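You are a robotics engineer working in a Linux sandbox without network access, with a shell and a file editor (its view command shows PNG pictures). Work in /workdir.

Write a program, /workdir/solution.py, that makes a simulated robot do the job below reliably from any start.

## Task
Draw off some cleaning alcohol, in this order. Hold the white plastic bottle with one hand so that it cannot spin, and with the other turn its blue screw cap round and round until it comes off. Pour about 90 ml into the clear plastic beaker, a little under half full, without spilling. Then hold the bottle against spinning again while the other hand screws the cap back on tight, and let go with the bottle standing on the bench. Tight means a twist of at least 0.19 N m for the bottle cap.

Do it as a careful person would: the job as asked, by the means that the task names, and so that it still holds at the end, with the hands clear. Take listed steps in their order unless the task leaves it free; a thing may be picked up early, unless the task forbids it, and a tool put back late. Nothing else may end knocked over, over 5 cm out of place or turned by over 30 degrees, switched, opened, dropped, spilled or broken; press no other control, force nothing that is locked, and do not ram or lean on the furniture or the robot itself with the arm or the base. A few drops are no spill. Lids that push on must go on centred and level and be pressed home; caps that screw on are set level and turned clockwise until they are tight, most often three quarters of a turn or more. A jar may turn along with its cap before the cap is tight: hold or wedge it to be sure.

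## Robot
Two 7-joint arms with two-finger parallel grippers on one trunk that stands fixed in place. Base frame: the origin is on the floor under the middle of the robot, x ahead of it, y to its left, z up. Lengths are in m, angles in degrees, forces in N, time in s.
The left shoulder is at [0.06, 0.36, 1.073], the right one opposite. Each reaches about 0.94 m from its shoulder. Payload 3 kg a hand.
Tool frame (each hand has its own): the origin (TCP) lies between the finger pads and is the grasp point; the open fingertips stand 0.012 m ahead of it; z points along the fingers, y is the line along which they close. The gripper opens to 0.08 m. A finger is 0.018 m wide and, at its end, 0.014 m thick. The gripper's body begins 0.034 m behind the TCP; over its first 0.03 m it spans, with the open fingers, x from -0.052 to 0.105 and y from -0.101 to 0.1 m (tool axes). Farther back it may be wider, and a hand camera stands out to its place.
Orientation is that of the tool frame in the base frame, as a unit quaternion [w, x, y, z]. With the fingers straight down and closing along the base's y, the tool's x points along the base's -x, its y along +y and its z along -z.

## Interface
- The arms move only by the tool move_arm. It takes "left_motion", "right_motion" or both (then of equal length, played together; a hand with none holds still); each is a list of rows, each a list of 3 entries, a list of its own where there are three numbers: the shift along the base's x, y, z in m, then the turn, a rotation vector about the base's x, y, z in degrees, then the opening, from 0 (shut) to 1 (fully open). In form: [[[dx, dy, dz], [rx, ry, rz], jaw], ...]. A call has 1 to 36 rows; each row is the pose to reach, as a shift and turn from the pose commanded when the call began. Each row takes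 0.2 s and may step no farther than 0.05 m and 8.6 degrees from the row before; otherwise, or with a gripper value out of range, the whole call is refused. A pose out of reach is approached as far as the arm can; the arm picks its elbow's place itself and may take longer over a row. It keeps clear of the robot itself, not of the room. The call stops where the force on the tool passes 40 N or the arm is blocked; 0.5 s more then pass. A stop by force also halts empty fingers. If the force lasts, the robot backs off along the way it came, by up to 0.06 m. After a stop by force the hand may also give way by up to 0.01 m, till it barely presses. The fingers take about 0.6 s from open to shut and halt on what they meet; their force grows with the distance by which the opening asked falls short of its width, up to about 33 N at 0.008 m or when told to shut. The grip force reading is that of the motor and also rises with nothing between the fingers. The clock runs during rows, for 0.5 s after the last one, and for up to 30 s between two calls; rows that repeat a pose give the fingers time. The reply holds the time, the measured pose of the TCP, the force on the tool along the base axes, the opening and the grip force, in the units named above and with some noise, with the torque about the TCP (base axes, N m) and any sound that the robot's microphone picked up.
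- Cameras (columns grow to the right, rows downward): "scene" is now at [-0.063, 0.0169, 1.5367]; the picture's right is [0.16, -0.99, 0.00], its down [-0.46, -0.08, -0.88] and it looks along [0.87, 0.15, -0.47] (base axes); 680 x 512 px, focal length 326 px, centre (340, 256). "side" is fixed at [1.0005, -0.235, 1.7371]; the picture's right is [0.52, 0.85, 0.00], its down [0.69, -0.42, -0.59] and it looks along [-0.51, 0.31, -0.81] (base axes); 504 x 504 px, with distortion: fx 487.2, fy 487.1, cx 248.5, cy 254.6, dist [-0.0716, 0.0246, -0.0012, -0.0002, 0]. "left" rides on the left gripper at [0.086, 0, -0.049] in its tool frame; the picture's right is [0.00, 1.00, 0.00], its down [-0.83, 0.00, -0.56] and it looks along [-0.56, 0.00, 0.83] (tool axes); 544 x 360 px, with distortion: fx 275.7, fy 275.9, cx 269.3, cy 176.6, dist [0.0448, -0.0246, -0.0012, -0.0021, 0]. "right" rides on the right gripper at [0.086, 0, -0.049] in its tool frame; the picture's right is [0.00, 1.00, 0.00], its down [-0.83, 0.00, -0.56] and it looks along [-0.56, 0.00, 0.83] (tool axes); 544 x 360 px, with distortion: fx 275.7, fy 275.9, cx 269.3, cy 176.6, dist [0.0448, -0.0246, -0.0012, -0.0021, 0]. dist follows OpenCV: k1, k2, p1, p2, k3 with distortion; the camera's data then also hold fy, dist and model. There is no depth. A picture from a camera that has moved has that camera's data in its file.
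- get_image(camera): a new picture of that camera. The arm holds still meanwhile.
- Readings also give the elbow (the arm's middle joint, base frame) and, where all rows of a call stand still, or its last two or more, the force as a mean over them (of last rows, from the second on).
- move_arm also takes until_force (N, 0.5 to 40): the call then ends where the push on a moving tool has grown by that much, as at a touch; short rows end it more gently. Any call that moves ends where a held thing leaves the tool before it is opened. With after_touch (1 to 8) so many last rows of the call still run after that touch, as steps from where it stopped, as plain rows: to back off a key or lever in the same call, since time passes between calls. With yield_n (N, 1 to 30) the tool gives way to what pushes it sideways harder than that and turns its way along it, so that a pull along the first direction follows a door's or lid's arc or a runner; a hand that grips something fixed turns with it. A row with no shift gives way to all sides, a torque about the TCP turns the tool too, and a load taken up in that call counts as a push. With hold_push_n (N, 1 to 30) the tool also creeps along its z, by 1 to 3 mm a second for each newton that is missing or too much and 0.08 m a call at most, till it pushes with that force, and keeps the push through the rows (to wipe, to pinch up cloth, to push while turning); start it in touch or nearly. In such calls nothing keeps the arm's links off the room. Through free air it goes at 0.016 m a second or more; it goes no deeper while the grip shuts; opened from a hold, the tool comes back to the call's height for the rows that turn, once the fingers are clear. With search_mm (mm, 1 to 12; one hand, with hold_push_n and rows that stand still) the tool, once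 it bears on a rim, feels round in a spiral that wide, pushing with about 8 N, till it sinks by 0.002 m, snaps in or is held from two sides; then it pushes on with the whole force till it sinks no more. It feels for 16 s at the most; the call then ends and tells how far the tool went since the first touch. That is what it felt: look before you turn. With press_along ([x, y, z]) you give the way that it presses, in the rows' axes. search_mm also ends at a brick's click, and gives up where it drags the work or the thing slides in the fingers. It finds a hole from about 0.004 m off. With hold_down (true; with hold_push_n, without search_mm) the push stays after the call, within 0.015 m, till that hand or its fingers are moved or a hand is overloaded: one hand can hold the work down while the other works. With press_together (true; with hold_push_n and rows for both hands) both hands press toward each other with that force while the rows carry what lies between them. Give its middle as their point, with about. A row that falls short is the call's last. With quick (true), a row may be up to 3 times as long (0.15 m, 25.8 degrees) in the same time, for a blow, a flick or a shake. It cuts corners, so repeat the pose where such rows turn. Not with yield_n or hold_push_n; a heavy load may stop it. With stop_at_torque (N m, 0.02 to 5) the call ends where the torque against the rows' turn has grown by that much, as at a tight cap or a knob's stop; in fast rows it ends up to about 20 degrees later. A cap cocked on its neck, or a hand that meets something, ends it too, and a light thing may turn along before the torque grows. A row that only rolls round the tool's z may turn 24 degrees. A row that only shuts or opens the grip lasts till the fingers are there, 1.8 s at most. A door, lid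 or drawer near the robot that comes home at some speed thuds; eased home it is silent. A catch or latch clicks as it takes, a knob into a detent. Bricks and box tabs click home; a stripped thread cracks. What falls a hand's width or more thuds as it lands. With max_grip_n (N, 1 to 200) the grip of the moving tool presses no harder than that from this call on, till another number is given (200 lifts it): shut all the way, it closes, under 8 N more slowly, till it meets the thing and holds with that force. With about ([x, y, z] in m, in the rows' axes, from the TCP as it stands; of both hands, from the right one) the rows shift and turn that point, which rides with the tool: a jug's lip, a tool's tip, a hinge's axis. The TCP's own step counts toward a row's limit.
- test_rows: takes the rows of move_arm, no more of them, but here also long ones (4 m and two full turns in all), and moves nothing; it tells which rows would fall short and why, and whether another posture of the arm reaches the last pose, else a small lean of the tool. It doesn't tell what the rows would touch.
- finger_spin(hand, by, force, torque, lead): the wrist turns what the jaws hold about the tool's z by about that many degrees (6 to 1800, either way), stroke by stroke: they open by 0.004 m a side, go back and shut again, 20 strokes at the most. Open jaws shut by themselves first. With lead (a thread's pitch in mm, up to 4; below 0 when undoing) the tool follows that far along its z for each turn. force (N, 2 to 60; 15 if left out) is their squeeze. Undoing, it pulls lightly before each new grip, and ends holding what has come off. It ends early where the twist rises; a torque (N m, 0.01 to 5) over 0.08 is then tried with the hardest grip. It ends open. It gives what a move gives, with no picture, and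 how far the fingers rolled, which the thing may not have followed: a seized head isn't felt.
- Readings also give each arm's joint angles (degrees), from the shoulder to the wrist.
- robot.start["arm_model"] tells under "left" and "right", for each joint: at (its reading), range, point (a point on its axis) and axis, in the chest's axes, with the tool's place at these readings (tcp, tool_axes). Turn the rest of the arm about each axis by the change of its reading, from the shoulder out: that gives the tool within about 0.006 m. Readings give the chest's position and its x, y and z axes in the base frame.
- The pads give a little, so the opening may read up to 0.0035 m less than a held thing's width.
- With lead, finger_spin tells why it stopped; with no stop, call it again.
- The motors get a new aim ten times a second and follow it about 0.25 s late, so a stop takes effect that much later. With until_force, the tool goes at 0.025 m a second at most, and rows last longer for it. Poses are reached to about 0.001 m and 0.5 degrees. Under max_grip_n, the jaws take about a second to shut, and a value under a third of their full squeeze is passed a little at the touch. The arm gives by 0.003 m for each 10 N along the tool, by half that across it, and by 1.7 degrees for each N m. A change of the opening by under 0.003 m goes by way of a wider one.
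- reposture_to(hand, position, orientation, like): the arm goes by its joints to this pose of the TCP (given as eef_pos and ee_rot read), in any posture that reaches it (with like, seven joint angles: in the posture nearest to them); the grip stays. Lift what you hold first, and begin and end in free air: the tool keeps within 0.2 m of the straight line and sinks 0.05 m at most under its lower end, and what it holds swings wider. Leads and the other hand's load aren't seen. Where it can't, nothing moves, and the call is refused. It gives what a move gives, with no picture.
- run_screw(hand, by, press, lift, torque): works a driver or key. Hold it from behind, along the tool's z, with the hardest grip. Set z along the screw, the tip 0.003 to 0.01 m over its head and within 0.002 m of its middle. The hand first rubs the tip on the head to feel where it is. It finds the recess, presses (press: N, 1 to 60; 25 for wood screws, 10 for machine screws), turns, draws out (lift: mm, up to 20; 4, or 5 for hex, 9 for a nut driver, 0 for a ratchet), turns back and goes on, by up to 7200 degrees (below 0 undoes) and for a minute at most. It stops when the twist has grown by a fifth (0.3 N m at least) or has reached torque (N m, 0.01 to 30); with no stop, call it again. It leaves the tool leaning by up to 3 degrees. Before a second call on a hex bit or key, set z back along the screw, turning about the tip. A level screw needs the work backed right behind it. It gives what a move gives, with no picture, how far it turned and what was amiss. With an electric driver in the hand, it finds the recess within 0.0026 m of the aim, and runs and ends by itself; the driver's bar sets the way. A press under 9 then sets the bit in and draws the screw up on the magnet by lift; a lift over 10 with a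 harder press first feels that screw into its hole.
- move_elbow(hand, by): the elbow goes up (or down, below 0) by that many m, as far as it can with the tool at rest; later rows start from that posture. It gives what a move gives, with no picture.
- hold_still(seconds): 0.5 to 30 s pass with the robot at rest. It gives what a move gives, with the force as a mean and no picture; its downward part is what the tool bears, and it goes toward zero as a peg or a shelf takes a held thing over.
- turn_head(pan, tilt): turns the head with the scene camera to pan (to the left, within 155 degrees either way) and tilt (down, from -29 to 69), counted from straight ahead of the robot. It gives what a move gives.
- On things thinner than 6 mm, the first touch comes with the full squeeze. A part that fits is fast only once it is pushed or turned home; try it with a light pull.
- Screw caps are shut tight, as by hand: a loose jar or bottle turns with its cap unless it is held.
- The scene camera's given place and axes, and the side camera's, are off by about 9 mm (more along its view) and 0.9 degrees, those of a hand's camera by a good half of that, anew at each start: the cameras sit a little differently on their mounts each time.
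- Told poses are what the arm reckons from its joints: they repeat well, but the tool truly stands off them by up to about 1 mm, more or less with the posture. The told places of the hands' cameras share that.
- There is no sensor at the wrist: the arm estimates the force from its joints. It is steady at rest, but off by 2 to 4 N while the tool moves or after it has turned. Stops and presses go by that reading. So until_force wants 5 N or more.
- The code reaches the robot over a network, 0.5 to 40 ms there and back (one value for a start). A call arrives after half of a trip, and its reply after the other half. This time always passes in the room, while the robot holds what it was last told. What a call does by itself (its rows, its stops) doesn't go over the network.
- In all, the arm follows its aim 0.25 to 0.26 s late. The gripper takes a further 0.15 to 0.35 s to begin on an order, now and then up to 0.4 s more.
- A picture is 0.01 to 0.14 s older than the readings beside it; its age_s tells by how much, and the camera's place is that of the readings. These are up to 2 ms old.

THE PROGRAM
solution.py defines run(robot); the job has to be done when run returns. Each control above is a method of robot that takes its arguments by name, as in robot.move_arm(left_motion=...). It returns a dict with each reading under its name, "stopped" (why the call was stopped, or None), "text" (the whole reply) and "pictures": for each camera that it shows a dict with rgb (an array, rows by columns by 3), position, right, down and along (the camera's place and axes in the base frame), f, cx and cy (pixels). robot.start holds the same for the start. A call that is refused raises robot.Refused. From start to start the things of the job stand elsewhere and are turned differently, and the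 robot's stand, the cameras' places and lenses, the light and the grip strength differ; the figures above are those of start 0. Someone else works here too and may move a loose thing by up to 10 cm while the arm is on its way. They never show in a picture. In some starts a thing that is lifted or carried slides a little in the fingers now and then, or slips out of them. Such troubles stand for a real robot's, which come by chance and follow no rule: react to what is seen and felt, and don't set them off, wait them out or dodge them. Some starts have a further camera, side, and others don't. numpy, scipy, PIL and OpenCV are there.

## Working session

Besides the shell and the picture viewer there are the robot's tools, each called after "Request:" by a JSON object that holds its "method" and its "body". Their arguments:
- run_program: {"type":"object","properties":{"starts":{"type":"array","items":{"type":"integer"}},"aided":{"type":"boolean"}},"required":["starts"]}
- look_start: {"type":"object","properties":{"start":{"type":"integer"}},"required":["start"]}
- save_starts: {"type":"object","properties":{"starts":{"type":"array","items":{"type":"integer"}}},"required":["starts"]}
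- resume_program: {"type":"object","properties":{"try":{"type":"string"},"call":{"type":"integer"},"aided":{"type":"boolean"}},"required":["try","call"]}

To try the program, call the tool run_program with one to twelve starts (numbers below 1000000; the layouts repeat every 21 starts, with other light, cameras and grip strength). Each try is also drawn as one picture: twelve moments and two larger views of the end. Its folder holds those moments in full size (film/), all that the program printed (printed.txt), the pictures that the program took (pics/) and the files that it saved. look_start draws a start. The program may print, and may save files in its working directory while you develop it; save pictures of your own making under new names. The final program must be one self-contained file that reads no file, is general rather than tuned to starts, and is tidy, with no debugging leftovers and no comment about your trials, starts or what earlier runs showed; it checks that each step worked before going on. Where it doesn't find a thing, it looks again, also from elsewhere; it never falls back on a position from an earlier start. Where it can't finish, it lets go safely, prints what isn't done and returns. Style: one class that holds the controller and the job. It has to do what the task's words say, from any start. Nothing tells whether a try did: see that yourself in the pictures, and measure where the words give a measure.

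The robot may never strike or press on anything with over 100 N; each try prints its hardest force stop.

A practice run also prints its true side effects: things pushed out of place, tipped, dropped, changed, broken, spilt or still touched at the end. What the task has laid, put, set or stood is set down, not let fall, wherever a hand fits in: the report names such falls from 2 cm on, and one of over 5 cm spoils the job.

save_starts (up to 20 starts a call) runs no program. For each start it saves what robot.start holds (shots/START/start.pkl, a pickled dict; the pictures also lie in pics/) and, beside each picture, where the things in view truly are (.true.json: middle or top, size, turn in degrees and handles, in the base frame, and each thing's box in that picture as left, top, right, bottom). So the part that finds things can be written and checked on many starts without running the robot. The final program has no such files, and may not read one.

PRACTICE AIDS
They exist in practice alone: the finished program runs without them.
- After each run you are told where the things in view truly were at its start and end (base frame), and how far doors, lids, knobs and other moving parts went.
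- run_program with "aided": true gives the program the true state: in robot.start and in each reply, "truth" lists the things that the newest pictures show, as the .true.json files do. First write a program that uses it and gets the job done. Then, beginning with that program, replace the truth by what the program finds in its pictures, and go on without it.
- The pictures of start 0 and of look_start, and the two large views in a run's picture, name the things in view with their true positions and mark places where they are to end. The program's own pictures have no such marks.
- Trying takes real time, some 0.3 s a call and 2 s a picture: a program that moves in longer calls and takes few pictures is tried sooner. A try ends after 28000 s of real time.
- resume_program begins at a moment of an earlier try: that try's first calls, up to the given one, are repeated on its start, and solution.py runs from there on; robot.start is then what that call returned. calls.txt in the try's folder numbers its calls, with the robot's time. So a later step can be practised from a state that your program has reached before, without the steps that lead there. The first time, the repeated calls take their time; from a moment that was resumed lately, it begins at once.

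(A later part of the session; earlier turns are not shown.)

```bash
cd /workdir && sed -n 1,430p src/f_job.py
```

```text
class AlcoholJob:
    """Controls the two arms through the job. A step that goes wrong raises RuntimeError and is begun anew."""

    def __init__(self, robot):
        self.robot = robot
        self.reading = robot.start
        self.arms = {hand: make_arm(robot.start, hand) for hand in SIDE}
        self.opening = {hand: 0.08 for hand in SIDE}
        self.bench = USUAL_BENCH
        self.mats = self.mounts = None  # found by the first survey
        self.to_edge = self.to_clutter = None  # distances over the bench map
        self.place = {}  # feet of the things that stand on the bench
        self.grip = None  # how the bottle is held
        self.cap_hand = None  # the hand that holds the loose cap
        self.cap_faces = -UP  # the way of its open end
        self.way_back = []  # hands and poses that lead out of the pouring pose
        self.capped, self.to_pour, self.tightened = True, True, False
        self.dry_tilt = 77.0  # nothing more is expected to flow before this tilt
        self.most_seen_ml = 0.0
        self.setbacks = 0
        self.chance = np.random.default_rng(0)

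    # ------------------------------------------------------------ moving

    def pose(self, hand):
        quaternion = np.roll(self.reading[f"{hand}_ee_rot"], -1)
        return np.array(self.reading[f"{hand}_eef_pos"]), Rotation.from_quat(quaternion).as_matrix()

    def posture(self, hand):
        return np.radians([self.reading[f"{hand}_joint angles"]])

    def holds(self, hand, diameter):
        return abs(self.reading[f"{hand}_gripper_width"] - (diameter - 0.0015)) < 0.003

    def follow(self, hand, poses, **options):
        """Plays one row for each pose. Gives why it was stopped, if it was."""
        for first in range(0, len(poses), 36):
            position, axes = self.pose(hand)
            rows = [[(p - position).tolist(), np.degrees(turn_between(axes, a)).tolist(), self.opening[hand] / 0.08]
                    for p, a in poses[first:first + 36]]
            self.reading = self.robot.move_arm(**{f"{hand}_motion": rows}, **options)
            if self.reading["stopped"]:
                return self.reading["stopped"]
        return None

    def move(self, hand, *poses, pace=1.0):
        """Goes smoothly from pose to pose on straight lines."""
        rows, last = [], self.pose(hand)
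        for pose in poses:
            count = strides(last, pose, 0.026 * pace, 4.8 * pace) + 1
            rows += [between(last, pose, (1 - np.cos(np.pi * k / count)) / 2) for k in range(1, count + 1)]
            last = pose
        stopped = self.follow(hand, rows + [last])
        if stopped or strides(self.pose(hand), last, 0.006, 2.5) > 1:
            raise RuntimeError(f"the {hand} hand didn't get there ({stopped or 'it fell short'})")
        if strides(self.pose(hand), last, 0.0008, 0.5) > 1:
            self.follow(hand, [last, last])

    def jaws(self, hand, *openings):
        for self.opening[hand] in openings:
            row = [[0, 0, 0], [0, 0, 0], self.opening[hand] / 0.08]
            self.reading = self.robot.move_arm(**{f"{hand}_motion": [row, row]})

    def touch_down(self, hand, depth):
        """Lowers the hand slowly till what it holds bears on something. Tells whether it does."""
        position, axes = self.pose(hand)
        return bool(self.follow(hand, [(position - UP * d, axes) for d in np.arange(0.0008, depth, 0.0008)], until_force=6))

    def wait(self, seconds):
        self.reading = self.robot.hold_still(seconds=seconds)

    def overhead(self, hand, position, axes):
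        """The pose in free air over this one, drawn in toward the shoulder where the arm is too short for it."""
        high = at_height(position, self.bench + FREE_HEIGHT)
        to_wrist = high - 0.207 * axes[:, 2] - self.arms[hand].points[0]
        return high - 1.15 * max(0, np.linalg.norm(to_wrist) - 0.765) * heading(bearing_of(to_wrist)), axes

    def rise(self, hand):
        position, axes = self.pose(hand)
        if position[2] < self.bench + FREE_HEIGHT - 0.01:
            clear = at_height(position, max(position[2], self.bench + SIGHT_HEIGHT))
            self.move(hand, (clear, axes), self.overhead(hand, position, axes))

    def travel(self, hand, pose, posture=None):
        """Goes by the joints to a pose in free air, in legs that stay high over the bench."""
        arm = self.arms[hand]
        if posture is None:
            posture = seeded(arm, FROM_ABOVE, pose[0][None], pose[1])[0]
        self.rise(hand)
        start = self.posture(hand)
        legs = 1 + int(np.degrees(np.abs(posture - start)[0, :6].max()) / 50)
        for leg in range(1, legs + 1):
            via = start + (posture - start) * leg / legs
            position, axes = (part[0] for part in forward(arm, via)[:2])
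            centres, radii = arm_balls(arm, via, HAND_BALLS)
            lowest = min(position[2] - 0.04, (centres[0, :, 2] - radii)[centres[0, :, 0] > AREA[0][0]].min(initial=9))
            position, axes = pose if leg == legs else (position + UP * max(0, self.bench + 0.22 - lowest), axes)
            self.reading = self.robot.reposture_to(
                hand=hand, position=position.tolist(), orientation=np.roll(Rotation.from_matrix(axes).as_quat(), 1).tolist(),
                like=np.degrees(solve(arm, via, position, axes, 8)[0]).tolist())
        if strides(self.pose(hand), pose, 0.01, 3) > 1:
            raise RuntimeError(f"the {hand} arm didn't reach its posture")

    def park(self, hand):
        if strides(self.pose(hand), mirrored(hand, PARK), 0.02, 5) > 1:
            self.travel(hand, mirrored(hand, PARK))

    # ------------------------------------------------------------ seeing

    def picture(self, hand):
        view = make_view(hand, self.robot.get_image(camera=hand)["pictures"][hand])
        view.tool = (*self.pose(hand), self.reading[f"{hand}_gripper_width"])
        return view

    def develop(self, view):
        add_colours(view, self.mats[view.hand])
        remount(view, self.mounts[view.hand])
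        view.hidden = finger_mask(view, *view.tool)
        return view

    def look(self, hand):
        return self.develop(self.picture(hand))

    def survey(self, shift):
        """Looks over the bench with both hands, finds the things of the job and maps the rest."""
        views = []
        for hand in SIDE:
            for number, pose in enumerate(SURVEY):
                position, axes = mirrored(hand, pose)
                (self.move if number else self.travel)(hand, (position + shift, axes))
                views.append(self.picture(hand))
        if self.mounts is None:
            self.mats = {hand: mat_colour([view for view in views if view.hand == hand]) for hand in SIDE}
            for view in views:
                add_colours(view, self.mats[view.hand])
            self.mounts, self.bench = calibrate(views)
        views = [self.develop(view) for view in views]
        self.place = {}
        self.locate("bottle", views)
        self.capped = cap_rise(views, self.place["bottle"], 0.002)[1] > 0.3
        DEBUG("capped", *cap_rise(views, self.place["bottle"], 0.002))
        views = [without(view, (BODY, RING, CAP_ON), self.place["bottle"]) for view in views]
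        self.cap_faces = -UP
        if not self.capped:
            self.locate("cap", views)
            self.place["cap"], self.cap_faces = cap_attitude(views, self.place["cap"], -UP)
            views = [without(view, (CAP,), self.place["cap"]) for view in views]
        self.locate("beaker", views)
        views = [without(view, (BEAKER,), self.place["beaker"]) for view in views]
        top, heights = map_bench(views, self.bench)
        self.to_edge = CELL * (ndimage.distance_transform_edt(top) - ndimage.distance_transform_edt(~top))
        self.to_clutter = {height: CELL * ndimage.distance_transform_edt(heights < height) for height in (FLAT, TALL)}

    def locate(self, name, views):
        foot, score = find(views, (THINGS[name].part,), np.array([0.8, 0.0, self.bench]), 0.56)
        DEBUG("survey", name, foot, score)
        if score < THINGS[name].least_score:
            raise RuntimeError(f"the {name} isn't seen standing on the bench")
        self.place[name] = foot

    def confirm(self, name, view, may_be_hidden=False, slack=0.012):
        """Checks that a thing still stands where it was. Gives its foot as this view shows it."""
        thing, before = THINGS[name], self.place[name]
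        foot, score = find([view], (thing.part,), before, 0.02)
        DEBUG("confirm", name, foot, score)
        if score < thing.least_score or apart(foot, before) > slack:
            foot, score = find([view], (thing.part,), before, 0.12)
            DEBUG("confirm wide", name, foot, score)
            moved = score > thing.least_score + 0.12 and apart(foot, before) > slack
            if moved:
                self.place[name] = foot
            if moved or not may_be_hidden:
                raise RuntimeError(f"the {name} is no longer seen where it was")
        elif apart(foot, before) > 0.004 and not may_be_hidden:
            self.place[name] = foot
        return foot

    def confirm_cap(self, hand):
        """Checks that the loose cap still lies where and how it is thought to."""
        foot, faces = cap_attitude([self.look(hand)], self.place["cap"], self.cap_faces)
        if faces @ self.cap_faces < 0.8 or apart(foot, self.place["cap"]) > 0.015:
            raise RuntimeError("the cap doesn't lie as it was thought to")
        if apart(foot, self.place["cap"]) > 0.004:
            self.place["cap"] = foot

    def sight(self, hand, part, foot):
        """The foot of a small upright part, from two looks from opposite sides whose errors cancel."""
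        position = at_height(foot, self.bench + SIGHT_HEIGHT)
        bearing = bearing_of(foot - self.arms[hand].points[0])
        rolls = [(position, aim(bearing, 90, -SIDE[hand] * roll)) for roll in np.linspace(45, 225, 10)]
        self.travel(hand, self.overhead(hand, *rolls[0]))
        self.move(hand, rolls[0])
        views = [self.look(hand)]
        self.follow(hand, [(self.pose(hand)[0], self.pose(hand)[1] @ rolls[0][1].T @ axes) for _, axes in rolls[1:]])
        self.move(hand, rolls[-1])
        views.append(self.look(hand))
        found, score = find(views, (part,), foot, 0.014, free_height=True)
        DEBUG("sight", foot, found, score)
        if score < 0.4:
            raise RuntimeError("the cap or the neck isn't seen from above")
        return found

    def see_in_hand(self, hand, parts, expected, guesses):
        """The lie of the held parts as the camera of their hand sees it."""
        view = self.look(hand)
        view.hidden[:] = False
        lie, fit = held_lie(view, parts, expected, guesses)
        DEBUG("in hand", (lie[:3] * 1000).round(1), np.degrees(lie[3]).round(1), round(fit, 2))
        if fit < 0.2:
            raise RuntimeError(f"what the {hand} hand should hold isn't seen in it")
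        return lie

    def bottle_parts(self):
        return *HELD_BOTTLE, HELD_CAP[0] if self.capped else NECK

    def check_grip(self):
        """Notes how the bottle lies in the fingers now, and objects if it has slid far."""
        grip = self.grip
        if self.reading[f"{grip.hand}_gripper_width"] < 0.015:
            raise RuntimeError("the bottle has slipped out of the fingers")
        slides = choices(np.arange(grip.height - 0.125, 0.0091, 0.003), [0], np.arange(-0.018, 0.0331, 0.003), np.arange(-4, 5) * 0.09)
        bias = grip.first_seen - upright_lie(grip.height)
        grip.lie = self.see_in_hand(grip.hand, self.bottle_parts(), grip.lie + bias, grip.first_seen + slides) - bias
        if np.any(np.abs(grip.lie - grip.known_lie) > [0.015, 0.008, 0.009, 0.14]):
            grip.known_lie = grip.lie
            raise RuntimeError("the bottle has slid in the fingers")

    # ------------------------------------------------------------ planning

    def room(self, points, ignore):
        """Distance of points from the things on the bench."""
        cells, over = map_cell(points), points[..., 2] - self.bench
        prisms = [(distance[cells], height) for height, distance in self.to_clutter.items()]
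        prisms += [(apart(points, foot) - THINGS[name].radius, THINGS[name].height)
                   for name, foot in self.place.items() if name not in ignore]
        return np.min([np.hypot(np.maximum(beside, 0), np.maximum(over - height, 0)) for beside, height in prisms], 0)

    def rehearse(self, hand, postures, path, tool_balls, ignore=("bottle",), other_arm=None):
        """Follows many paths in thought. Gives their costs by the worst moment, and the postures at their ends."""
        arm, cost = self.arms[hand], 0.0
        count = max(len(np.atleast_2d(position)) for position, _ in path)
        postures = np.broadcast_to(postures, (count, 7))
        for start, end in zip(path, path[1:]):
            steps = strides(start, end, 0.03, 12)
            for step in range(1, steps + 1):
                position, axes = between(start, end, step / steps)
                before, postures = postures, solve(arm, postures, position, axes, 3)
                tcp, reached, joints, _ = forward(arm, postures)
                miss = np.linalg.norm(tcp - position, axis=-1) + 0.1 * np.abs(reached - axes).max((1, 2))
                stretch = np.linalg.norm(joints[:, 5] - joints[:, 0], axis=-1)
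                to_limit = np.degrees(np.minimum(postures - arm.limits[0], arm.limits[1] - postures).min(1))
                centres, radii = arm_balls(arm, postures, tool_balls)
                off_bench = np.hypot(np.maximum(-self.to_edge[map_cell(centres)] - 0.01, 0),
                                     np.maximum(centres[..., 2] - self.bench, 0)) - radii
                now = (HOPELESS * (miss > 0.002) + shortfall(to_limit, 4, 20) + shortfall(-stretch, -0.709, -0.67)
                       + shortfall(stretch, 0.27, 0.35) + shortfall(-np.degrees(np.abs(postures - before).max(1)), -35, -15)
                       + shortfall(joints[:, 3, 2] - joints[:, 0, 2], -0.03, 0.08)
                       + shortfall(arm.side * joints[:, 3, 1], 0.08, 0.22)
                       + shortfall(off_bench[:, len(tool_balls) - len(HAND_BALLS):].min(1), 0.005, 0.012)
                       + 2 * shortfall(off_bench[:, len(tool_balls):].min(1), 0.012, 0.035)
                       + 2 * shortfall((self.room(centres, ignore) - radii).min(1), 0.004, 0.03))
                if other_arm is not None:
                    now += shortfall(gap_between(centres, radii, *other_arm), 0.03, 0.07)
                cost = np.maximum(cost, now)
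        # After a setback, chance has a say among the good ways, so that the same one isn't taken again and again.
        return cost + self.chance.uniform(0, min(0.25 * self.setbacks, 1.5), count), postures

    def balls_of(self, hand, *postures):
        """Balls that cover an arm with the bottle in all of these postures."""
        centres, radii = arm_balls(self.arms[hand], np.vstack(postures), gripper_balls(0.058, HOLD_HEIGHT))
        return np.vstack(centres), np.tile(radii, len(centres))

    def free_spots(self, room, ignore):
        spots = choices(np.arange(0.5, 0.86, 0.025), np.arange(-0.45, 0.46, 0.025), [self.bench])
        return spots[(self.to_edge[map_cell(spots)] > 0.06) & (self.room(spots, ignore) > room)]

    def grip_path(self, position, axes):
        """From free air down in front of the bottle and in."""
        back = -heading(bearing_of(axes[..., 2]))
        return [(at_height(position + (STAND_OFF + 0.04) * back, self.bench + FREE_HEIGHT), axes),
                (position + STAND_OFF * back, axes), (position, axes)]

    def plan_grips(self, hand, feet, heights):
        """Ways to take the bottle from the side, were it at any of these feet."""
        options = choices(feet, np.arange(-75, 76, 15), heights, FROM_SIDE)
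        feet, heights = options[:, :3], options[:, 4]
        bearings = bearing_of(feet - self.arms[hand].points[0]) + options[:, 3]
        path = self.grip_path(feet + heights[:, None] * UP, aim(bearings, 0.0))
        start = seeded(self.arms[hand], options[:, 5:], *path[0])
        cost, end = self.rehearse(hand, start, path, gripper_balls(0.08))
        return feasible(cost + 0.1 * np.abs(end[:, 2]), hand=[hand] * len(cost), foot=feet, bearing=bearings,
                        height=heights, start=start, end=end)

    def carry_path(self, start, lie, foot, bearing, lift):
        """Up, across and down till the bottle stands upright on foot."""
        lean = np.degrees(lie[3])
        kept = np.clip(lean, -4, 18)  # to right a bottle that leans outward, the wrist would come too low
        axes = aim(bearing, kept - lean)
        end = foot + 0.025 * abs(np.sin(np.radians(kept))) * UP - axes @ on_bottle(lie, 0.0)
        high = end[..., 2] + lift
        return [start, (at_height(start[0], high), start[1]), (at_height(end, high), axes), (end, axes)]

    def plan_carries(self, hand, posture, lie, feet):
        """Ways to set the held bottle down at any of these feet and withdraw."""
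        start = tuple(part[0] for part in forward(self.arms[hand], np.atleast_2d(posture))[:2])
        options = choices(feet, np.arange(-75, 76, 15), LIFTS)
        bearings = bearing_of(start[1][:, 2]) + options[:, 3]
        path = self.carry_path(start, lie, options[:, :3], bearings, options[:, 4])
        cost, end = self.rehearse(hand, posture, path, gripper_balls(0.058, RING_HEIGHT - lie[0]))
        cost = np.maximum(cost, self.rehearse(hand, end, self.grip_path(*path[-1])[::-1], gripper_balls(0.08))[0])
        return feasible(cost + 15 * options[:, 4] + np.abs(options[:, 3]) / 400, foot=options[:, :3], bearing=bearings, lift=options[:, 4])

    def pour_pose(self, lie, style, tilt):
        """The hand's pose at this tilt of the bottle; from 65 degrees on its lip is over the beaker's middle.

        The style tells the bearing of the axis that the bottle tilts about, to which side it tilts, by how much
        the hand comes to lie above it, and how far the hand is swung outward before it begins.
        """
        bearing, way, above, swing = np.moveaxis(style, -1, 0)
        early = max(0.0, 1 - tilt / 45)
        spin = Rotation.from_rotvec(np.multiply.outer(-way * above * (1 - early), [1, 0, 0]), degrees=True).as_matrix()
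        bearing = bearing + swing * early
        lip = aim(bearing, 0.0, way * max(tilt, 65)) @ spin @ on_bottle(lie, BOTTLE_HEIGHT - 0.001)
        back = np.interp(tilt, [0, 45, 65], [0.06, 0.04, 0]) * heading(bearing)
        return at_height(self.place["beaker"] - lip - back, self.bench + POUR_HEIGHT), aim(bearing, 0.0, way * tilt) @ spin

    def pour_path(self, start, lie, style, lift):
        """From the bench to beside the beaker, then tilting over it."""
        tilts = [self.pour_pose(lie, style, tilt) for tilt in (0, 45, 65, 96)]
        high = start[0][2] + lift
        return [start, (at_height(start[0], high), start[1]), (at_height(tilts[0][0], high), tilts[0][1])] + tilts

    def plan_pours(self, hand, posture):
        """Ways to pour for a hand that holds the bottle on the bench in this posture."""
        start = tuple(part[0] for part in forward(self.arms[hand], np.atleast_2d(posture))[:2])
        straight = bearing_of(self.place["beaker"] - self.arms[hand].points[0])
        options = choices(straight + np.arange(-60, 61, 12), (1, -1), (5, 20, 35, 50), (0, 30 * SIDE[hand]), LIFTS)
        style, lift = options[:, :4], options[:, 4]
        balls = gripper_balls(0.058, HOLD_HEIGHT)
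        cost, end = self.rehearse(hand, posture, self.pour_path(start, upright_lie(HOLD_HEIGHT), style, lift), balls)
        sight_line = self.sight_lines(bearing_of(self.place["beaker"] - self.arms[OTHER[hand]].points[0]), 0.3, 45)
        cost += 3 * shortfall(gap_between(*arm_balls(self.arms[hand], end, balls), sight_line, np.zeros(12)), -0.11, 0.1)
        return feasible(cost + 15 * lift + style[:, 2] / 80 + np.abs(style[:, 3]) / 300, style=style, lift=lift, end=end)

    def sight_lines(self, bearing, distance, slope):
        """Twelve points from near the beaker to a camera that looks down on it along this bearing and slope."""
        back = -np.asarray(distance)[..., None] * aim(bearing, slope)[..., 2]
        return self.place["beaker"] + 0.04 * UP + back[..., None, :] * np.linspace(0.15, 1, 12)[:, None]

    def plan_watches(self, hand, coming_arm, other_arm):
        """Poses from which this hand's camera sees the beaker past the other arm, and poses to wait in as it comes."""
        arm = self.arms[hand]
        holds = [(CAMERA_LEAN - 4, 180, *FROM_ABOVE[0])] + [(4 - CAMERA_LEAN, 0, *seed) for seed in FROM_SIDE]
        options = choices(bearing_of(self.place["beaker"] - arm.points[0]) + np.arange(-60, 61, 15),
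                          (0.2, 0.25, 0.3, 0.36), (45, 35), holds)
        bearing, distance, slope, lean, roll = options[:, :5].T
        lines, axes = self.sight_lines(bearing, distance, slope), aim(bearing, slope + lean, roll)
        far = self.sight_lines(bearing, 0.42, slope)[:, -1] - axes @ CAMERA
        path = [(at_height(far, self.bench + FREE_HEIGHT), axes), (lines[:, -1] - axes @ CAMERA, axes)]
        start = seeded(arm, options[:, 5:], *path[0])
        cost, _ = self.rehearse(hand, start, path, gripper_balls(0.08), (), other_arm)
        cost += shortfall(gap_between(lines, np.zeros(12), *other_arm), 0.018, 0.05)
        cost += shortfall(gap_between(*arm_balls(arm, start, gripper_balls(0.08)), *coming_arm), 0.035, 0.08)
        return feasible(cost + 4 * distance + (45 - slope) / 10 + 0.3 * (roll == 0),
                        high=list(zip(*path[0])), low=list(zip(*path[1])), start=start)

    def plan_watched_pour(self):
        """The best pour from the present grip that the other hand can watch, and how; else None twice."""
        hand, pairs = self.grip.hand, []
        for plan in self.plan_pours(hand, self.posture(hand))[:40]:
            plan.path = self.pour_path(self.pose(hand), self.grip.lie, plan.style, plan.lift)
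            postures = [self.posture(hand)]
            for leg, share in product(range(1, 6), (0, 0.3, 0.6)):
                postures.append(solve(self.arms[hand], postures[-1], *between(*plan.path[leg:leg + 2], share), 8))
            watches = self.plan_watches(OTHER[hand], self.balls_of(hand, *postures[:10]), self.balls_of(hand, postures[10], plan.end))
            pairs += [(plan, watch) for watch in watches[:1]]
            if len(pairs) == 8:
                break
        return min(pairs, key=lambda pair: pair[0].cost + 0.7 * pair[1].cost, default=(None, None))

    def cap_spots(self, hand, foot):
        """Places on this hand's side of a bottle where its cap may be laid, and their costs."""
        ignore = ("bottle", "cap")
        spots = self.free_spots(0.045, ignore)
        under_way = np.min([self.room(foot + share * (spots - foot), ignore) for share in (0.4, 0.6, 0.8)], 0)
        return spots, (3 * apart(spots, foot) + 0.6 * (under_way < 0.02) + shortfall(self.to_edge[map_cell(spots)], 0.03, 0.12)
                       + shortfall(-apart(spots, self.arms[hand].points[0]), -REACH_FROM_ABOVE, -0.62)
                       + shortfall(apart(spots, self.place["beaker"]), 0.09, 0.2)
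                       + shortfall(SIDE[hand] * (spots - foot)[:, 1], 0.1, 0.17))

    def plan_stations(self, hand, feet):
        """Ways for this hand to hold the bottle at any of these feet while the other one works the cap."""
        shoulder = self.arms[OTHER[hand]].points[0]
        feet = feet[apart(feet, shoulder) < REACH_FROM_ABOVE]
        if not len(feet) or apart(self.place.get("cap", shoulder), shoulder) > REACH_FROM_ABOVE:
            return []
        plans = self.plan_grips(hand, feet, [HOLD_HEIGHT])
        for_cap = {tuple(foot): self.cap_spots(OTHER[hand], foot)[1].min(initial=9) * self.capped for foot in feet}
        for plan in plans:
            plan.cost += 0.6 * for_cap[tuple(plan.foot)] + 0.5 * shortfall(-apart(plan.foot, shoulder), -REACH_FROM_ABOVE, -0.68)
            plan.cost += 0.5 * shortfall(self.to_edge[map_cell(plan.foot)], 0, 0.11) + 3 * apart(plan.foot, self.place["bottle"])
        if plans and "cap" in self.place:
            holders = arm_balls(self.arms[hand], np.array([plan.end for plan in plans]), gripper_balls(0.058, HOLD_HEIGHT))
            over_cap = self.place["cap"] + np.outer([0.06, 0.1, 0.14, 0.2], UP), np.zeros(4)
            for plan, gap in zip(plans, gap_between(*holders, *over_cap)):
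                plan.cost += shortfall(gap, 0.07, 0.12)
        plans = [plan for plan in plans if plan.cost < HOPELESS]
        plans.sort(key=lambda plan: plan.cost)
        for wrist in (1, -1) if self.to_pour else ():
            alike = [plan for plan in plans if np.sign(plan.end[4]) == wrist]
            pours = self.plan_pours(hand, alike[0].end) if alike else []
            for plan in alike:
                plan.cost += min(pours[0].cost, 4) if pours else 4
        return plans

    # ------------------------------------------------------------ handling the bottle

    def take_bottle(self, plan):
        hand, axes = plan.hand, aim(plan.bearing, 0.0)
        DEBUG("take", plan)

        def path():
            return self.grip_path(self.place["bottle"] + plan.height * UP, axes)

        self.park(OTHER[hand])
        self.travel(hand, path()[0], plan.start)
        for leg, share in ((0, 0.4), (0, 1), (1, 0.45)):
            self.move(hand, between(*path()[leg:leg + 2], share), pace=0.6)
```

```bash
cd /workdir && sed -n 431,800p src/f_job.py
```

```text
            view = self.look(hand)
            past_bottle = without(view, (BODY, CAP_ON), self.confirm("bottle", view))
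            self.confirm("beaker", past_bottle, may_be_hidden=True, slack=0.03)
        self.move(hand, between(*path()[1:], 0.45), path()[2], pace=0.4)
        lie = upright_lie(plan.height)
        self.grip = SimpleNamespace(hand=hand, height=plan.height, lie=lie, known_lie=lie, first_seen=lie, aloft=False, rescues=0)
        self.jaws(hand, 0.064, 0.0)
        if not self.holds(hand, 0.058):
            raise RuntimeError("the fingers didn't close on the bottle")
        near = np.arange(-0.009, 0.0091, 0.003)
        self.grip.first_seen = self.see_in_hand(hand, self.bottle_parts(), lie, lie + choices(near, near / 3, near, [0]))
        if np.abs(self.grip.first_seen - lie).max() > 0.007:
            raise RuntimeError("the bottle isn't in the middle of the fingers")

    def carry(self, *poses, watcher=None):
        """Moves the bottle gently, with a look every few centimetres; the hand makes up for small slides."""
        hand, lie = self.grip.hand, self.grip.lie
        self.grip.aloft = True
        for start, end in zip((self.pose(hand),) + poses, poses):
            legs = strides(start, end, 0.09, 50) if strides(start, end, 0.002, 1) > 1 else 0
            for leg in range(1, legs + 1):
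                position, axes = between(start, end, leg / legs)
                self.move(hand, (position - axes[:, 0] * (self.grip.lie - lie)[0], axes), pace=0.6)
                self.check_grip()
                if watcher:
                    self.confirm("beaker", self.look(watcher), may_be_hidden=True)

    def set_down(self, plan):
        hand = self.grip.hand
        self.carry(*self.carry_path(self.pose(hand), self.grip.lie, plan.foot, plan.bearing, plan.lift)[1:3])
        self.move(hand, self.carry_path(self.pose(hand), self.grip.lie, plan.foot, plan.bearing, 0.007)[2], pace=0.4)
        if not self.touch_down(hand, 0.016):
            raise RuntimeError("the bottle didn't meet the bench")
        self.place["bottle"], self.grip.aloft = plan.foot, False
        self.let_go()

    def let_go(self):
        """Opens the fingers little by little, so that the bottle stays put, and withdraws. Gives a last view of it."""
        self.park(OTHER[self.grip.hand])
        hand, self.grip = self.grip.hand, None
        width = self.reading[f"{hand}_gripper_width"]
        self.jaws(hand, *np.minimum(width + np.array([0.004, 0.008, 0.08]), 0.08))
        back, axes = self.grip_path(*self.pose(hand))[1]
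        self.move(hand, (back, axes), (at_height(back, max(back[2], self.bench + 0.088)), axes), pace=0.4)
        view = self.look(hand)
        self.rise(hand)
        self.confirm("bottle", view, slack=0.025)
        return view

    def fetch(self, cost_here):
        """Carries the bottle to a place that suits both hands, if that is worth it. Tells whether it did."""
        spots = self.free_spots(0.08, ("bottle",))[::2]
        spots = spots[np.abs(spots[:, 1]) < 0.24]
        stations = sorted((plan for hand in SIDE for plan in self.plan_stations(hand, spots)), key=lambda plan: plan.cost)
        feet = np.array(list(dict.fromkeys(tuple(plan.foot) for plan in stations))[:8])
        worth = {tuple(plan.foot): plan.cost for plan in reversed(stations)}
        plans = []
        for hand in SIDE if stations else ():
            for grip in self.plan_grips(hand, [self.place["bottle"]], (HOLD_HEIGHT, 0.078, 0.086))[:8]:
                grip.cost += 0.4 + 70 * (grip.height - HOLD_HEIGHT)
                plans += [SimpleNamespace(grip=grip, carry=carry, cost=grip.cost + carry.cost + worth[tuple(carry.foot)])
                          for carry in self.plan_carries(hand, grip.end, upright_lie(grip.height), feet)]
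        plan = min(plans, key=lambda plan: plan.cost, default=None)
        if plan is None or plan.cost > cost_here:
            return False
        DEBUG("fetch", cost_here, plan.cost, plan.carry)
        self.take_bottle(plan.grip)
        self.set_down(plan.carry)
        return True

    def hold_for_capping(self):
        """Holds the bottle on the bench where the other hand reaches its cap. Gives that other hand."""
        def here():
            return [plan for hand in SIDE for plan in self.plan_stations(hand, self.place["bottle"][None])]

        plans = here()
        cost = min([plan.cost for plan in plans], default=HOPELESS)
        if cost > (2.5 if self.capped else 9) and self.fetch(cost):
            plans = here()
        self.take_bottle(cheapest(plans, "hold the bottle"))
        return OTHER[self.grip.hand]

    def hold_for_pouring(self):
        """Takes the bottle anew unless the present grip suits. Gives the plans for pouring and for watching."""
        plan, watch = self.plan_watched_pour() if self.grip else (None, None)
        if plan is None or plan.cost > 4.5:
            if self.grip:
                self.let_go()
            grips = [grip for hand in SIDE for grip in self.plan_grips(hand, [self.place["bottle"]], [HOLD_HEIGHT])]
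            tried, usable = [], []
            for grip in sorted(grips, key=lambda grip: grip.cost):
                tried.append((grip.hand, np.sign(grip.end[4])))
                if tried.count(tried[-1]) <= 2 or not usable:
                    for pour in self.plan_pours(grip.hand, grip.end)[:1]:
                        grip.cost += pour.cost
                        usable.append(grip)
            self.take_bottle(cheapest(usable, "pour into the beaker"))
            plan, watch = self.plan_watched_pour()
        if plan is None:
            raise RuntimeError("found no way to watch the beaker while pouring")
        return plan, watch

    # ------------------------------------------------------------ handling the cap

    def plan_from_above(self, hand, spots, costs):
        """Ways from where this hand is to a cap on any of these spots, clear of the bottle and its hand."""
        position, axes = self.pose(hand)
        options = choices(np.c_[spots, costs], np.arange(-160, 161, 20))
        turned = aim(bearing_of(axes[:, 0]) + options[:, 4], 90.0)
        path = [(position, axes), (at_height(options[:, :3], position[2]), turned), (options[:, :3] + CAP_GRIP * UP, turned)]
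        other_arm = self.balls_of(OTHER[hand], self.posture(OTHER[hand]))
        cost, above = self.rehearse(hand, self.posture(hand), path[:2], gripper_balls(0.05), ("bottle", "cap"))
        cost = np.maximum(cost, self.rehearse(hand, above, path[1:], gripper_balls(0.05), ("cap",), other_arm)[0])
        return feasible(cost + options[:, 3] + np.abs(options[:, 4]) / 600, foot=options[:, :3], axes=turned)

    def tip_path(self, first, last, lift):
        """Down to a fallen cap, over with it and away. Where it is taken and left is told as foot, bearing and pitch."""
        over = np.concatenate([last[..., :4], first[..., 4:]], -1)
        stages = [(first, 0.12), (first, 0.04), (first, 0), (first, lift), (over, lift), (last, 0.016), (last, 0.001), (last, 0.12)]
        return [(at_height(hold[..., :3], self.bench + TIP_HEIGHT + rise), aim(hold[..., 3], hold[..., 4])) for hold, rise in stages]

    def plan_tips(self, hand, options):
        """The feasible ones among these arguments of tip_path."""
        first, last, lift = options[:, :5], options[:, 5:10], options[:, 10]
        path, plans = self.tip_path(first, last, lift), []
        for wrist in (-90, 90):
            start = seeded(self.arms[hand], FROM_ABOVE + np.radians(wrist) * np.eye(7)[6], *path[0])
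            cost = self.rehearse(hand, start, path, gripper_balls(0.05), ("cap",))[0] + 8 * lift + 5 * apart(last[:, :3], self.place["cap"])
            plans += feasible(cost, hand=[hand] * len(cost), first=first, last=last, lift=lift, start=start)
        return sorted(plans, key=lambda plan: plan.cost)

    def plan_righting(self, hand):
        """Steps that bring the fallen cap to a roomy place and tip it over till its open end is down; else none."""
        spots, costs = self.cap_spots(hand, self.place["bottle"])
        options = np.array([[*place, 115, *place, 32, 0.016] for place in choices(spots[costs < HOPELESS][::3], range(-120, 121, 30))])
        for tip in self.plan_tips(hand, options)[:1] if len(options) else ():
            if abs(self.cap_faces[2]) < 0.5:
                holds = [(bearing_of(-self.cap_faces), pitch, 32) for pitch in (100, 80)]
            else:
                holds = [(bearing, pitch, pitch) for bearing in range(-180, 180, 20) for pitch in (90, 55)]
            options = [[*self.place["cap"], bearing, pitch, *tip.last[:4], last_pitch, lift]
                       for bearing, pitch, last_pitch in holds for lift in (0.03, 0.16)]
            for bring in self.plan_tips(hand, np.array(options))[:1]:
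                return [bring, tip, tip] if self.cap_faces[2] > 0.5 else [bring]
        return []

    def tip_cap(self, plan):
        hand = plan.hand
        DEBUG("tip", plan, self.cap_faces)
        self.park(OTHER[hand])
        above, near = self.tip_path(np.r_[self.place["cap"], plan.first[3:]], plan.last, plan.lift)[:2]
        self.travel(hand, self.overhead(hand, *above), plan.start)
        self.move(hand, above, near, pace=0.7)
        self.confirm_cap(hand)
        path = self.tip_path(np.r_[self.place["cap"], plan.first[3:]], plan.last, plan.lift)
        self.jaws(hand, 0.05)
        self.grip_cap(hand, path[2][0] - CAP_GRIP * UP, path[2][1])
        self.move(hand, *path[3:7], pace=0.5)
        self.jaws(hand, 0.034, 0.038, 0.05)
        self.move(hand, path[7], pace=0.5)
        self.jaws(hand, 0.08)
        turn = path[6][1] @ path[2][1].T
        self.place["cap"] = at_height(plan.last[:3] + turn @ UP * (0.008 - TIP_HEIGHT) * self.cap_faces[2], self.bench)
        self.cap_faces = turn @ self.cap_faces

    def right_cap(self):
        """Sees to it that the loose cap lies with its open end down and within reach from above."""
        if self.cap_faces[2] < -0.5 and min(apart(self.place["cap"], arm.points[0]) for arm in self.arms.values()) < REACH_FROM_ABOVE:
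            return
        ways = [steps for hand in SIDE if (steps := self.plan_righting(hand))]
        if not ways:
            self.fetch(HOPELESS)
            raise RuntimeError("there was no room to turn the cap the right way up")
        for plan in min(ways, key=lambda steps: steps[0].cost + steps[-1].cost):
            self.tip_cap(plan)
        self.cap_faces = -UP

    def grip_cap(self, hand, foot, axes):
        self.move(hand, (foot + CAP_GRIP * UP, axes), pace=0.25)
        self.jaws(hand, 0.036, 0.0)
        if not self.holds(hand, 0.032):
            raise RuntimeError("the fingers didn't close on the cap")

    def lay_cap_aside(self):
        hand = self.cap_hand
        spots, costs = self.cap_spots(hand, self.place["bottle"])
        best = np.argsort(costs)[:60]
        plan = cheapest(self.plan_from_above(hand, spots[best], costs[best]), "lay the cap aside")
        DEBUG("cap spot", plan.foot, plan.cost)
        self.move(hand, (at_height(plan.foot, self.pose(hand)[0][2]), plan.axes), pace=0.5)
        self.move(hand, (plan.foot + (CAP_GRIP + 0.012) * UP, plan.axes), pace=0.6)
        self.touch_down(hand, 0.018)
        self.place["cap"], self.cap_hand = plan.foot, None
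        self.jaws(hand, 0.034, 0.038, 0.05)
        self.move(hand, (plan.foot + 0.06 * UP, plan.axes), pace=0.4)
        self.confirm_cap(hand)
        self.opening[hand] = 0.08
        self.rise(hand)

    def pick_up_cap(self, hand):
        """Grips the cap that lies on the bench. Gives its lie in the fingers as the camera sees it."""
        cap = self.place["cap"] = at_height(self.sight(hand, CAP, self.place["cap"]), self.bench)
        axes = cheapest(self.plan_from_above(hand, [cap], [0]), "pick up the cap").axes
        self.opening[hand] = 0.05
        self.move(hand, (cap + SIGHT_HEIGHT * UP, axes), (cap + 0.05 * UP, axes), pace=0.8)
        self.confirm_cap(hand)
        self.grip_cap(hand, self.place["cap"] + 0.001 * UP, axes)
        near = np.arange(-0.006, 0.0061, 0.003)
        first_seen = self.see_in_hand(hand, HELD_CAP, CAP_LIE, CAP_LIE + choices(near, near / 3, near, [0]))
        self.cap_hand = hand
        return first_seen

    def set_cap_on(self, hand, neck, first_seen):
        """Brings the held cap over the neck of a bottle with that foot and lowers it onto the thread."""
        position, axes = self.pose(hand)
        self.move(hand, (position + 0.015 * UP, axes), pace=0.25)
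        self.move(hand, *[(at_height(over, self.bench + CAP_CARRY), axes) for over in (position, neck)], pace=0.5)
        near = np.arange(-0.012, 0.0121, 0.003)
        slide = self.see_in_hand(hand, HELD_CAP, first_seen, first_seen + choices(near, [0], near, near * 30)) - first_seen
        if not self.holds(hand, 0.032) or np.any(np.abs(slide) > [0.007, 0.004, 0.009, 0.12]):
            raise RuntimeError("the cap has slid in the fingers")
        on_seat = neck + (CAP_SEAT + CAP_GRIP + 0.001) * UP - axes @ np.where(np.abs(slide) > 0.0015, slide, 0)[:3]
        self.move(hand, (on_seat + 0.019 * UP, axes), pace=0.3)
        self.touch_down(hand, 0.021)
        if self.pose(hand)[0][2] > on_seat[2] + 0.007:
            self.follow(hand, [self.pose(hand)] * 3, hold_push_n=8, search_mm=6)
        DEBUG("on neck", self.pose(hand)[0] - on_seat)
        if self.pose(hand)[0][2] > on_seat[2] + 0.007:
            self.move(hand, (at_height(self.pose(hand)[0], self.bench + CAP_CARRY), axes), pace=0.3)
            raise RuntimeError("the cap didn't go over the neck")
        self.cap_hand, self.capped = None, True
        self.jaws(hand, 0.035, 0.05)

    def check_seat(self, view):
        """Checks in a view from the side that the cap has come all the way down."""
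        foot, _ = find([view], (BODY, RING), self.place["bottle"], 0.008, free_height=True)
        rise, score = cap_rise([view], foot, 0.001)
        DEBUG("cap rise", rise, score)
        if score < 0.15 or rise > 0.0008:
            raise RuntimeError("the cap isn't seen down on its seat")

    # ------------------------------------------------------------ the job

    def uncap(self):
        hand = self.hold_for_capping()
        cap = self.sight(hand, CAP, self.place["bottle"] + CAP_SEAT * UP)
        axes = aim(bearing_of(self.pose(hand)[1][:, 0]), 90.0)
        self.opening[hand] = 0.05
        self.move(hand, (cap + 0.04 * UP, axes), pace=0.6)
        self.grip_cap(hand, cap, axes)
        for force in (30, 45, 60):
            self.reading = self.robot.finger_spin(hand=hand, by=-720, force=force, lead=-THREAD_PITCH_MM)
            if "come off" in (self.reading["stopped"] or ""):
                break
        else:
            raise RuntimeError("the cap didn't come off")
        self.jaws(hand, 0.0)
        position, axes = self.pose(hand)
        self.move(hand, (at_height(position, self.bench + CAP_CARRY), axes), pace=0.25)
        if not self.holds(hand, 0.032):
            raise RuntimeError("the cap slipped out of the fingers")
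        self.cap_hand, self.capped = hand, False
        self.lay_cap_aside()

    def poured_ml(self, hand):
        """What this hand's camera sees in the beaker."""
        for _ in range(3):
            view = self.look(hand)
            seen = liquid_ml(view, self.confirm("beaker", view))
            if seen > self.most_seen_ml - 15:
                self.most_seen_ml = max(self.most_seen_ml, seen)
                return seen
        raise RuntimeError("the liquid in the beaker isn't seen clearly")

    def tilt_till_enough(self, style):
        """Tilts the bottle step by step, by less as less is missing."""
        hand, tilt, missing = self.grip.hand, self.dry_tilt, WANTED_ML - self.most_seen_ml
        while missing > 3:
            tilt += np.clip(0.55 * missing / ML_PER_DEGREE, 0.4, 2.5)
            DEBUG("tilt", tilt, missing)
            if tilt > 100:
                raise RuntimeError("no more liquid is seen to arrive in the beaker")
            self.move(hand, self.pour_pose(self.grip.lie, style, tilt), pace=0.25)
            self.dry_tilt = max(self.dry_tilt, tilt - 3)
            self.wait(3.5)
            self.check_grip()
            missing = WANTED_ML - self.poured_ml(OTHER[hand])

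    def retrace(self, keep=0):
        while len(self.way_back) > keep:
            self.move(*self.way_back.pop(), pace=0.6)
            self.wait(1)

    def pour(self):
        plan, watch = self.hold_for_pouring()
        hand, watcher = self.grip.hand, OTHER[self.grip.hand]
        DEBUG("pour", plan, "watch", watch.cost, watch.low[0], np.degrees(watch.start).round())
        home = SimpleNamespace(foot=self.place["bottle"], bearing=bearing_of(self.pose(hand)[1][:, 2]), lift=plan.lift)

        def tilt_to(tilt):
            self.carry(self.pour_pose(self.grip.lie, plan.style, tilt), watcher=watcher)
            self.way_back.append((hand, self.pose(hand)))

        self.travel(watcher, watch.high, watch.start)
        self.confirm("beaker", self.look(watcher), may_be_hidden=True)
        self.carry(*plan.path[1:3], watcher=watcher)
        tilt_to(0)
        tilt_to(45)
        self.way_back.insert(1, (watcher, watch.high))
        self.move(watcher, watch.low, pace=0.8)
        while self.poured_ml(watcher) < WANTED_ML - 7:
            tilt_to(65)
            self.tilt_till_enough(plan.style)
            self.retrace(keep=3)
        self.to_pour = False
        self.retrace()
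        self.check_grip()
        self.set_down(home)

    def recap(self):
        hand = self.hold_for_capping()
        neck = at_height(self.sight(hand, RING, self.place["bottle"]), self.bench)
        self.set_cap_on(hand, neck, self.pick_up_cap(hand))
        self.grip_cap(hand, neck + (CAP_SEAT + 0.004) * UP, aim(bearing_of(self.pose(hand)[1][:, 0]), 90.0))
        self.opening[hand] = 0.05
        for force in (30, 45, 60):
            self.reading = self.robot.finger_spin(hand=hand, by=720, force=force, torque=TIGHT_NM, lead=THREAD_PITCH_MM)
            if "torque asked" in (self.reading["stopped"] or ""):
                break
        else:
            raise RuntimeError("the cap didn't get tight")
        self.check_seat(self.let_go())
        self.tightened = True

    def stand_bottle_nearby(self):
        """Sets a lifted bottle down on the nearest free place, or where it came from.

        It goes straight down if it has sunk onto the bench, hangs by its neck, or can't be brought elsewhere.
        """
        grip, hand = self.grip, self.grip.hand
        grip.rescues += 1
        in_control = self.holds(hand, 0.058) and grip.rescues < 5
        if in_control:
            self.check_grip()
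        foot, axis = stance(self.pose(hand), grip.lie)
        below = at_height(self.pose(hand)[0], self.bench)
        if not in_control or (foot[2] < self.bench + 0.005 and axis[2] > 0.99):
            self.touch_down(hand, max(foot[2] - self.bench, 0) + 0.003)
            self.place["bottle"], grip.aloft = below, False
            return
        spots = self.free_spots(0.06, ("bottle",))
        spots = np.vstack([self.place["bottle"], spots[np.argsort(apart(spots, below))[:30]]])
        plans = self.plan_carries(hand, self.posture(hand), grip.lie, spots)
        for plan in plans:
            plan.cost += 8 * apart(plan.foot, below) + 5 * apart(plan.foot, self.place["bottle"])
        self.set_down(cheapest(plans, "set the bottle down"))

    def clear_hands(self):
        """Sets down whatever is held and takes both hands away."""
        self.retrace()
        if self.cap_hand and self.reading[f"{self.cap_hand}_gripper_width"] > 0.01:
            self.lay_cap_aside()
        self.cap_hand = None
        for hand in SIDE:
            if not (self.grip and self.grip.hand == hand):
                self.jaws(hand, 0.08)
                self.park(hand)
        if self.grip and self.grip.aloft and self.reading[f"{self.grip.hand}_gripper_width"] > 0.015:
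            self.stand_bottle_nearby()
        if self.grip:
```

```bash
cd /workdir && sed -n '801,$p' src/f_job.py; cat src/z_run.py
```

```text
            self.let_go()
        for hand in SIDE:
            self.park(hand)

    def give_up(self):
        """Lets go as gently as it still can, and tells what isn't done."""
        with suppress(RuntimeError, self.robot.Refused):
            self.clear_hands()
        for hand in SIDE:
            with suppress(RuntimeError, self.robot.Refused):
                if self.opening[hand] == 0:
                    self.touch_down(hand, self.pose(hand)[0][2] - self.bench)
                    self.jaws(hand, 0.08)
                self.rise(hand)
        left = [("pouring 90 ml into the beaker", self.to_pour), ("screwing the cap back on tight", not self.tightened)]
        print("Not done:", "; ".join(step for step, undone in left if undone) or "seeing the bottle stand free")

    def run(self):
        for self.setbacks in range(ATTEMPTS):
            try:
                if self.setbacks:
                    self.clear_hands()
                self.survey(SURVEY_SHIFTS[self.setbacks % len(SURVEY_SHIFTS)])
                if self.capped and not self.tightened:
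                    self.uncap()
                if self.to_pour:
                    self.pour()
                if not self.tightened:
                    self.right_cap()
                    self.recap()
                self.clear_hands()
                print(f"Done: about {self.most_seen_ml:.0f} ml are in the beaker and the cap is tight.")
                return
            except (RuntimeError, self.robot.Refused) as trouble:
                DEBUG("SETBACK", trouble)
                print(f"Setback: {trouble}")
        self.give_up()


def run(robot):
    AlcoholJob(robot).run()
```

```bash
cd /workdir && ls -d runs/029*; grep -H "^cap rise" runs/029*/log.txt; grep -H -B8 -A2 "SETBACK" runs/029_start154/log.txt | cut -c1-260
```

```text
runs/029_start110
runs/029_start137
runs/029_start145
runs/029_start146
runs/029_start147
runs/029_start148
runs/029_start149
runs/029_start150
runs/029_start151
runs/029_start152
runs/029_start153
runs/029_start154
runs/029_start110/log.txt:cap rise -0.0006 0.6979
runs/029_start137/log.txt:cap rise -0.0006 0.6784
runs/029_start145/log.txt:cap rise -0.0008 0.6658
runs/029_start146/log.txt:cap rise -0.0006 0.6849
runs/029_start147/log.txt:cap rise -0.0006 0.6611
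runs/029_start148/log.txt:cap rise -0.0006 0.6866
runs/029_start149/log.txt:cap rise -0.0006 0.7338
runs/029_start150/log.txt:cap rise -0.0004 0.6733
runs/029_start151/log.txt:cap rise -0.0008 0.299
runs/029_start152/log.txt:cap rise -0.0006 0.6894
runs/029_start153/log.txt:cap rise -0.0006 0.6813
runs/029_start154/log.txt:cap rise -0.0008 0.6442
runs/029_start154/log.txt-  #94 pic left picture<look<pour<run 
runs/029_start154/log.txt-confirm beaker [ 0.6401 -0.14    0.9016] 0.202
runs/029_start154/log.txt-  #95 move_arm right follow<move<carry<pour t 222.4 [0.6749, 0.0254, 0.9808] q [38, 29, 2, 112, -136, 61, -26] F [0.2, 1.5, -3.1] w 0.0562 [] 
runs/029_start154/log.txt-  #96 pic right picture<look<see_in_hand<check_grip 
runs/029_start154/log.txt-in hand [70.5 -0.7  2.8] 1.0 0.67
runs/029_start154/log.txt-  #97 pic left picture<look<carry<pour 
runs/029_start154/log.txt-confirm beaker [ 0.6402 -0.1401  0.9016] 0.1759
runs/029_start154/log.txt-confirm wide beaker [ 0.7185 -0.2423  0.9016] 0.3208
runs/029_start154/log.txt:SETBACK the beaker is no longer seen where it was
runs/029_start154/log.txt-  #98 move_arm left jaws<clear_hands<run<run t 225.3 [0.677, 0.0599, 1.1812] q [21, 22, 1, 74, 14, 81, -80] F [0.2, -1.4, -2.5] w 0.08 [] 
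runs/029_start154/log.txt-  #99 reposture_to left travel<park<clear_hands<run t 226.9 [0.5806, 0.2629, 1.2534] q [15, -6, -6, 100, 7, 85, -58] F [0.3, 0.8, -0.4] w 0.08 [] 
```

```bash
cd /workdir && for s in 137 147; do echo == $s; grep -n "in hand\|SETBACK" runs/029_start$s/log.txt | grep -B4 -A3 SETBACK | cut -c1-200; done
```

```text
== 137
61:in hand [45.7 -0.3 -0.1] 0.0 0.59
65:in hand [19.7  4.3  1.1] -10.1 0.52
66:SETBACK the bottle has slid in the fingers
69:in hand [19.4  4.2  1. ] -8.2 0.51
72:in hand [20.   4.4  0.6] -8.4 0.52
75:in hand [18.6  1.7 -3.8] -29.6 0.43
76:SETBACK the bottle has slid in the fingers
145:in hand [45.9 -0.7  0. ] 0.0 0.59
148:in hand [45.9 -0.5  0. ] 0.6 0.58
151:in hand [46.1 -0.7  0. ] 0.5 0.59
== 147
60:in hand [71.   1.1 -0.4] 0.0 0.65
96:in hand [51.9  1.   0.4] 0.9 0.66
97:SETBACK the bottle has slid in the fingers
102:in hand [51.9  1.1  0.6] 1.1 0.66
176:in hand [70.8  1.1 -0. ] 0.0 0.66
184:in hand [70.8  1.3  0. ] 1.0 0.64
```

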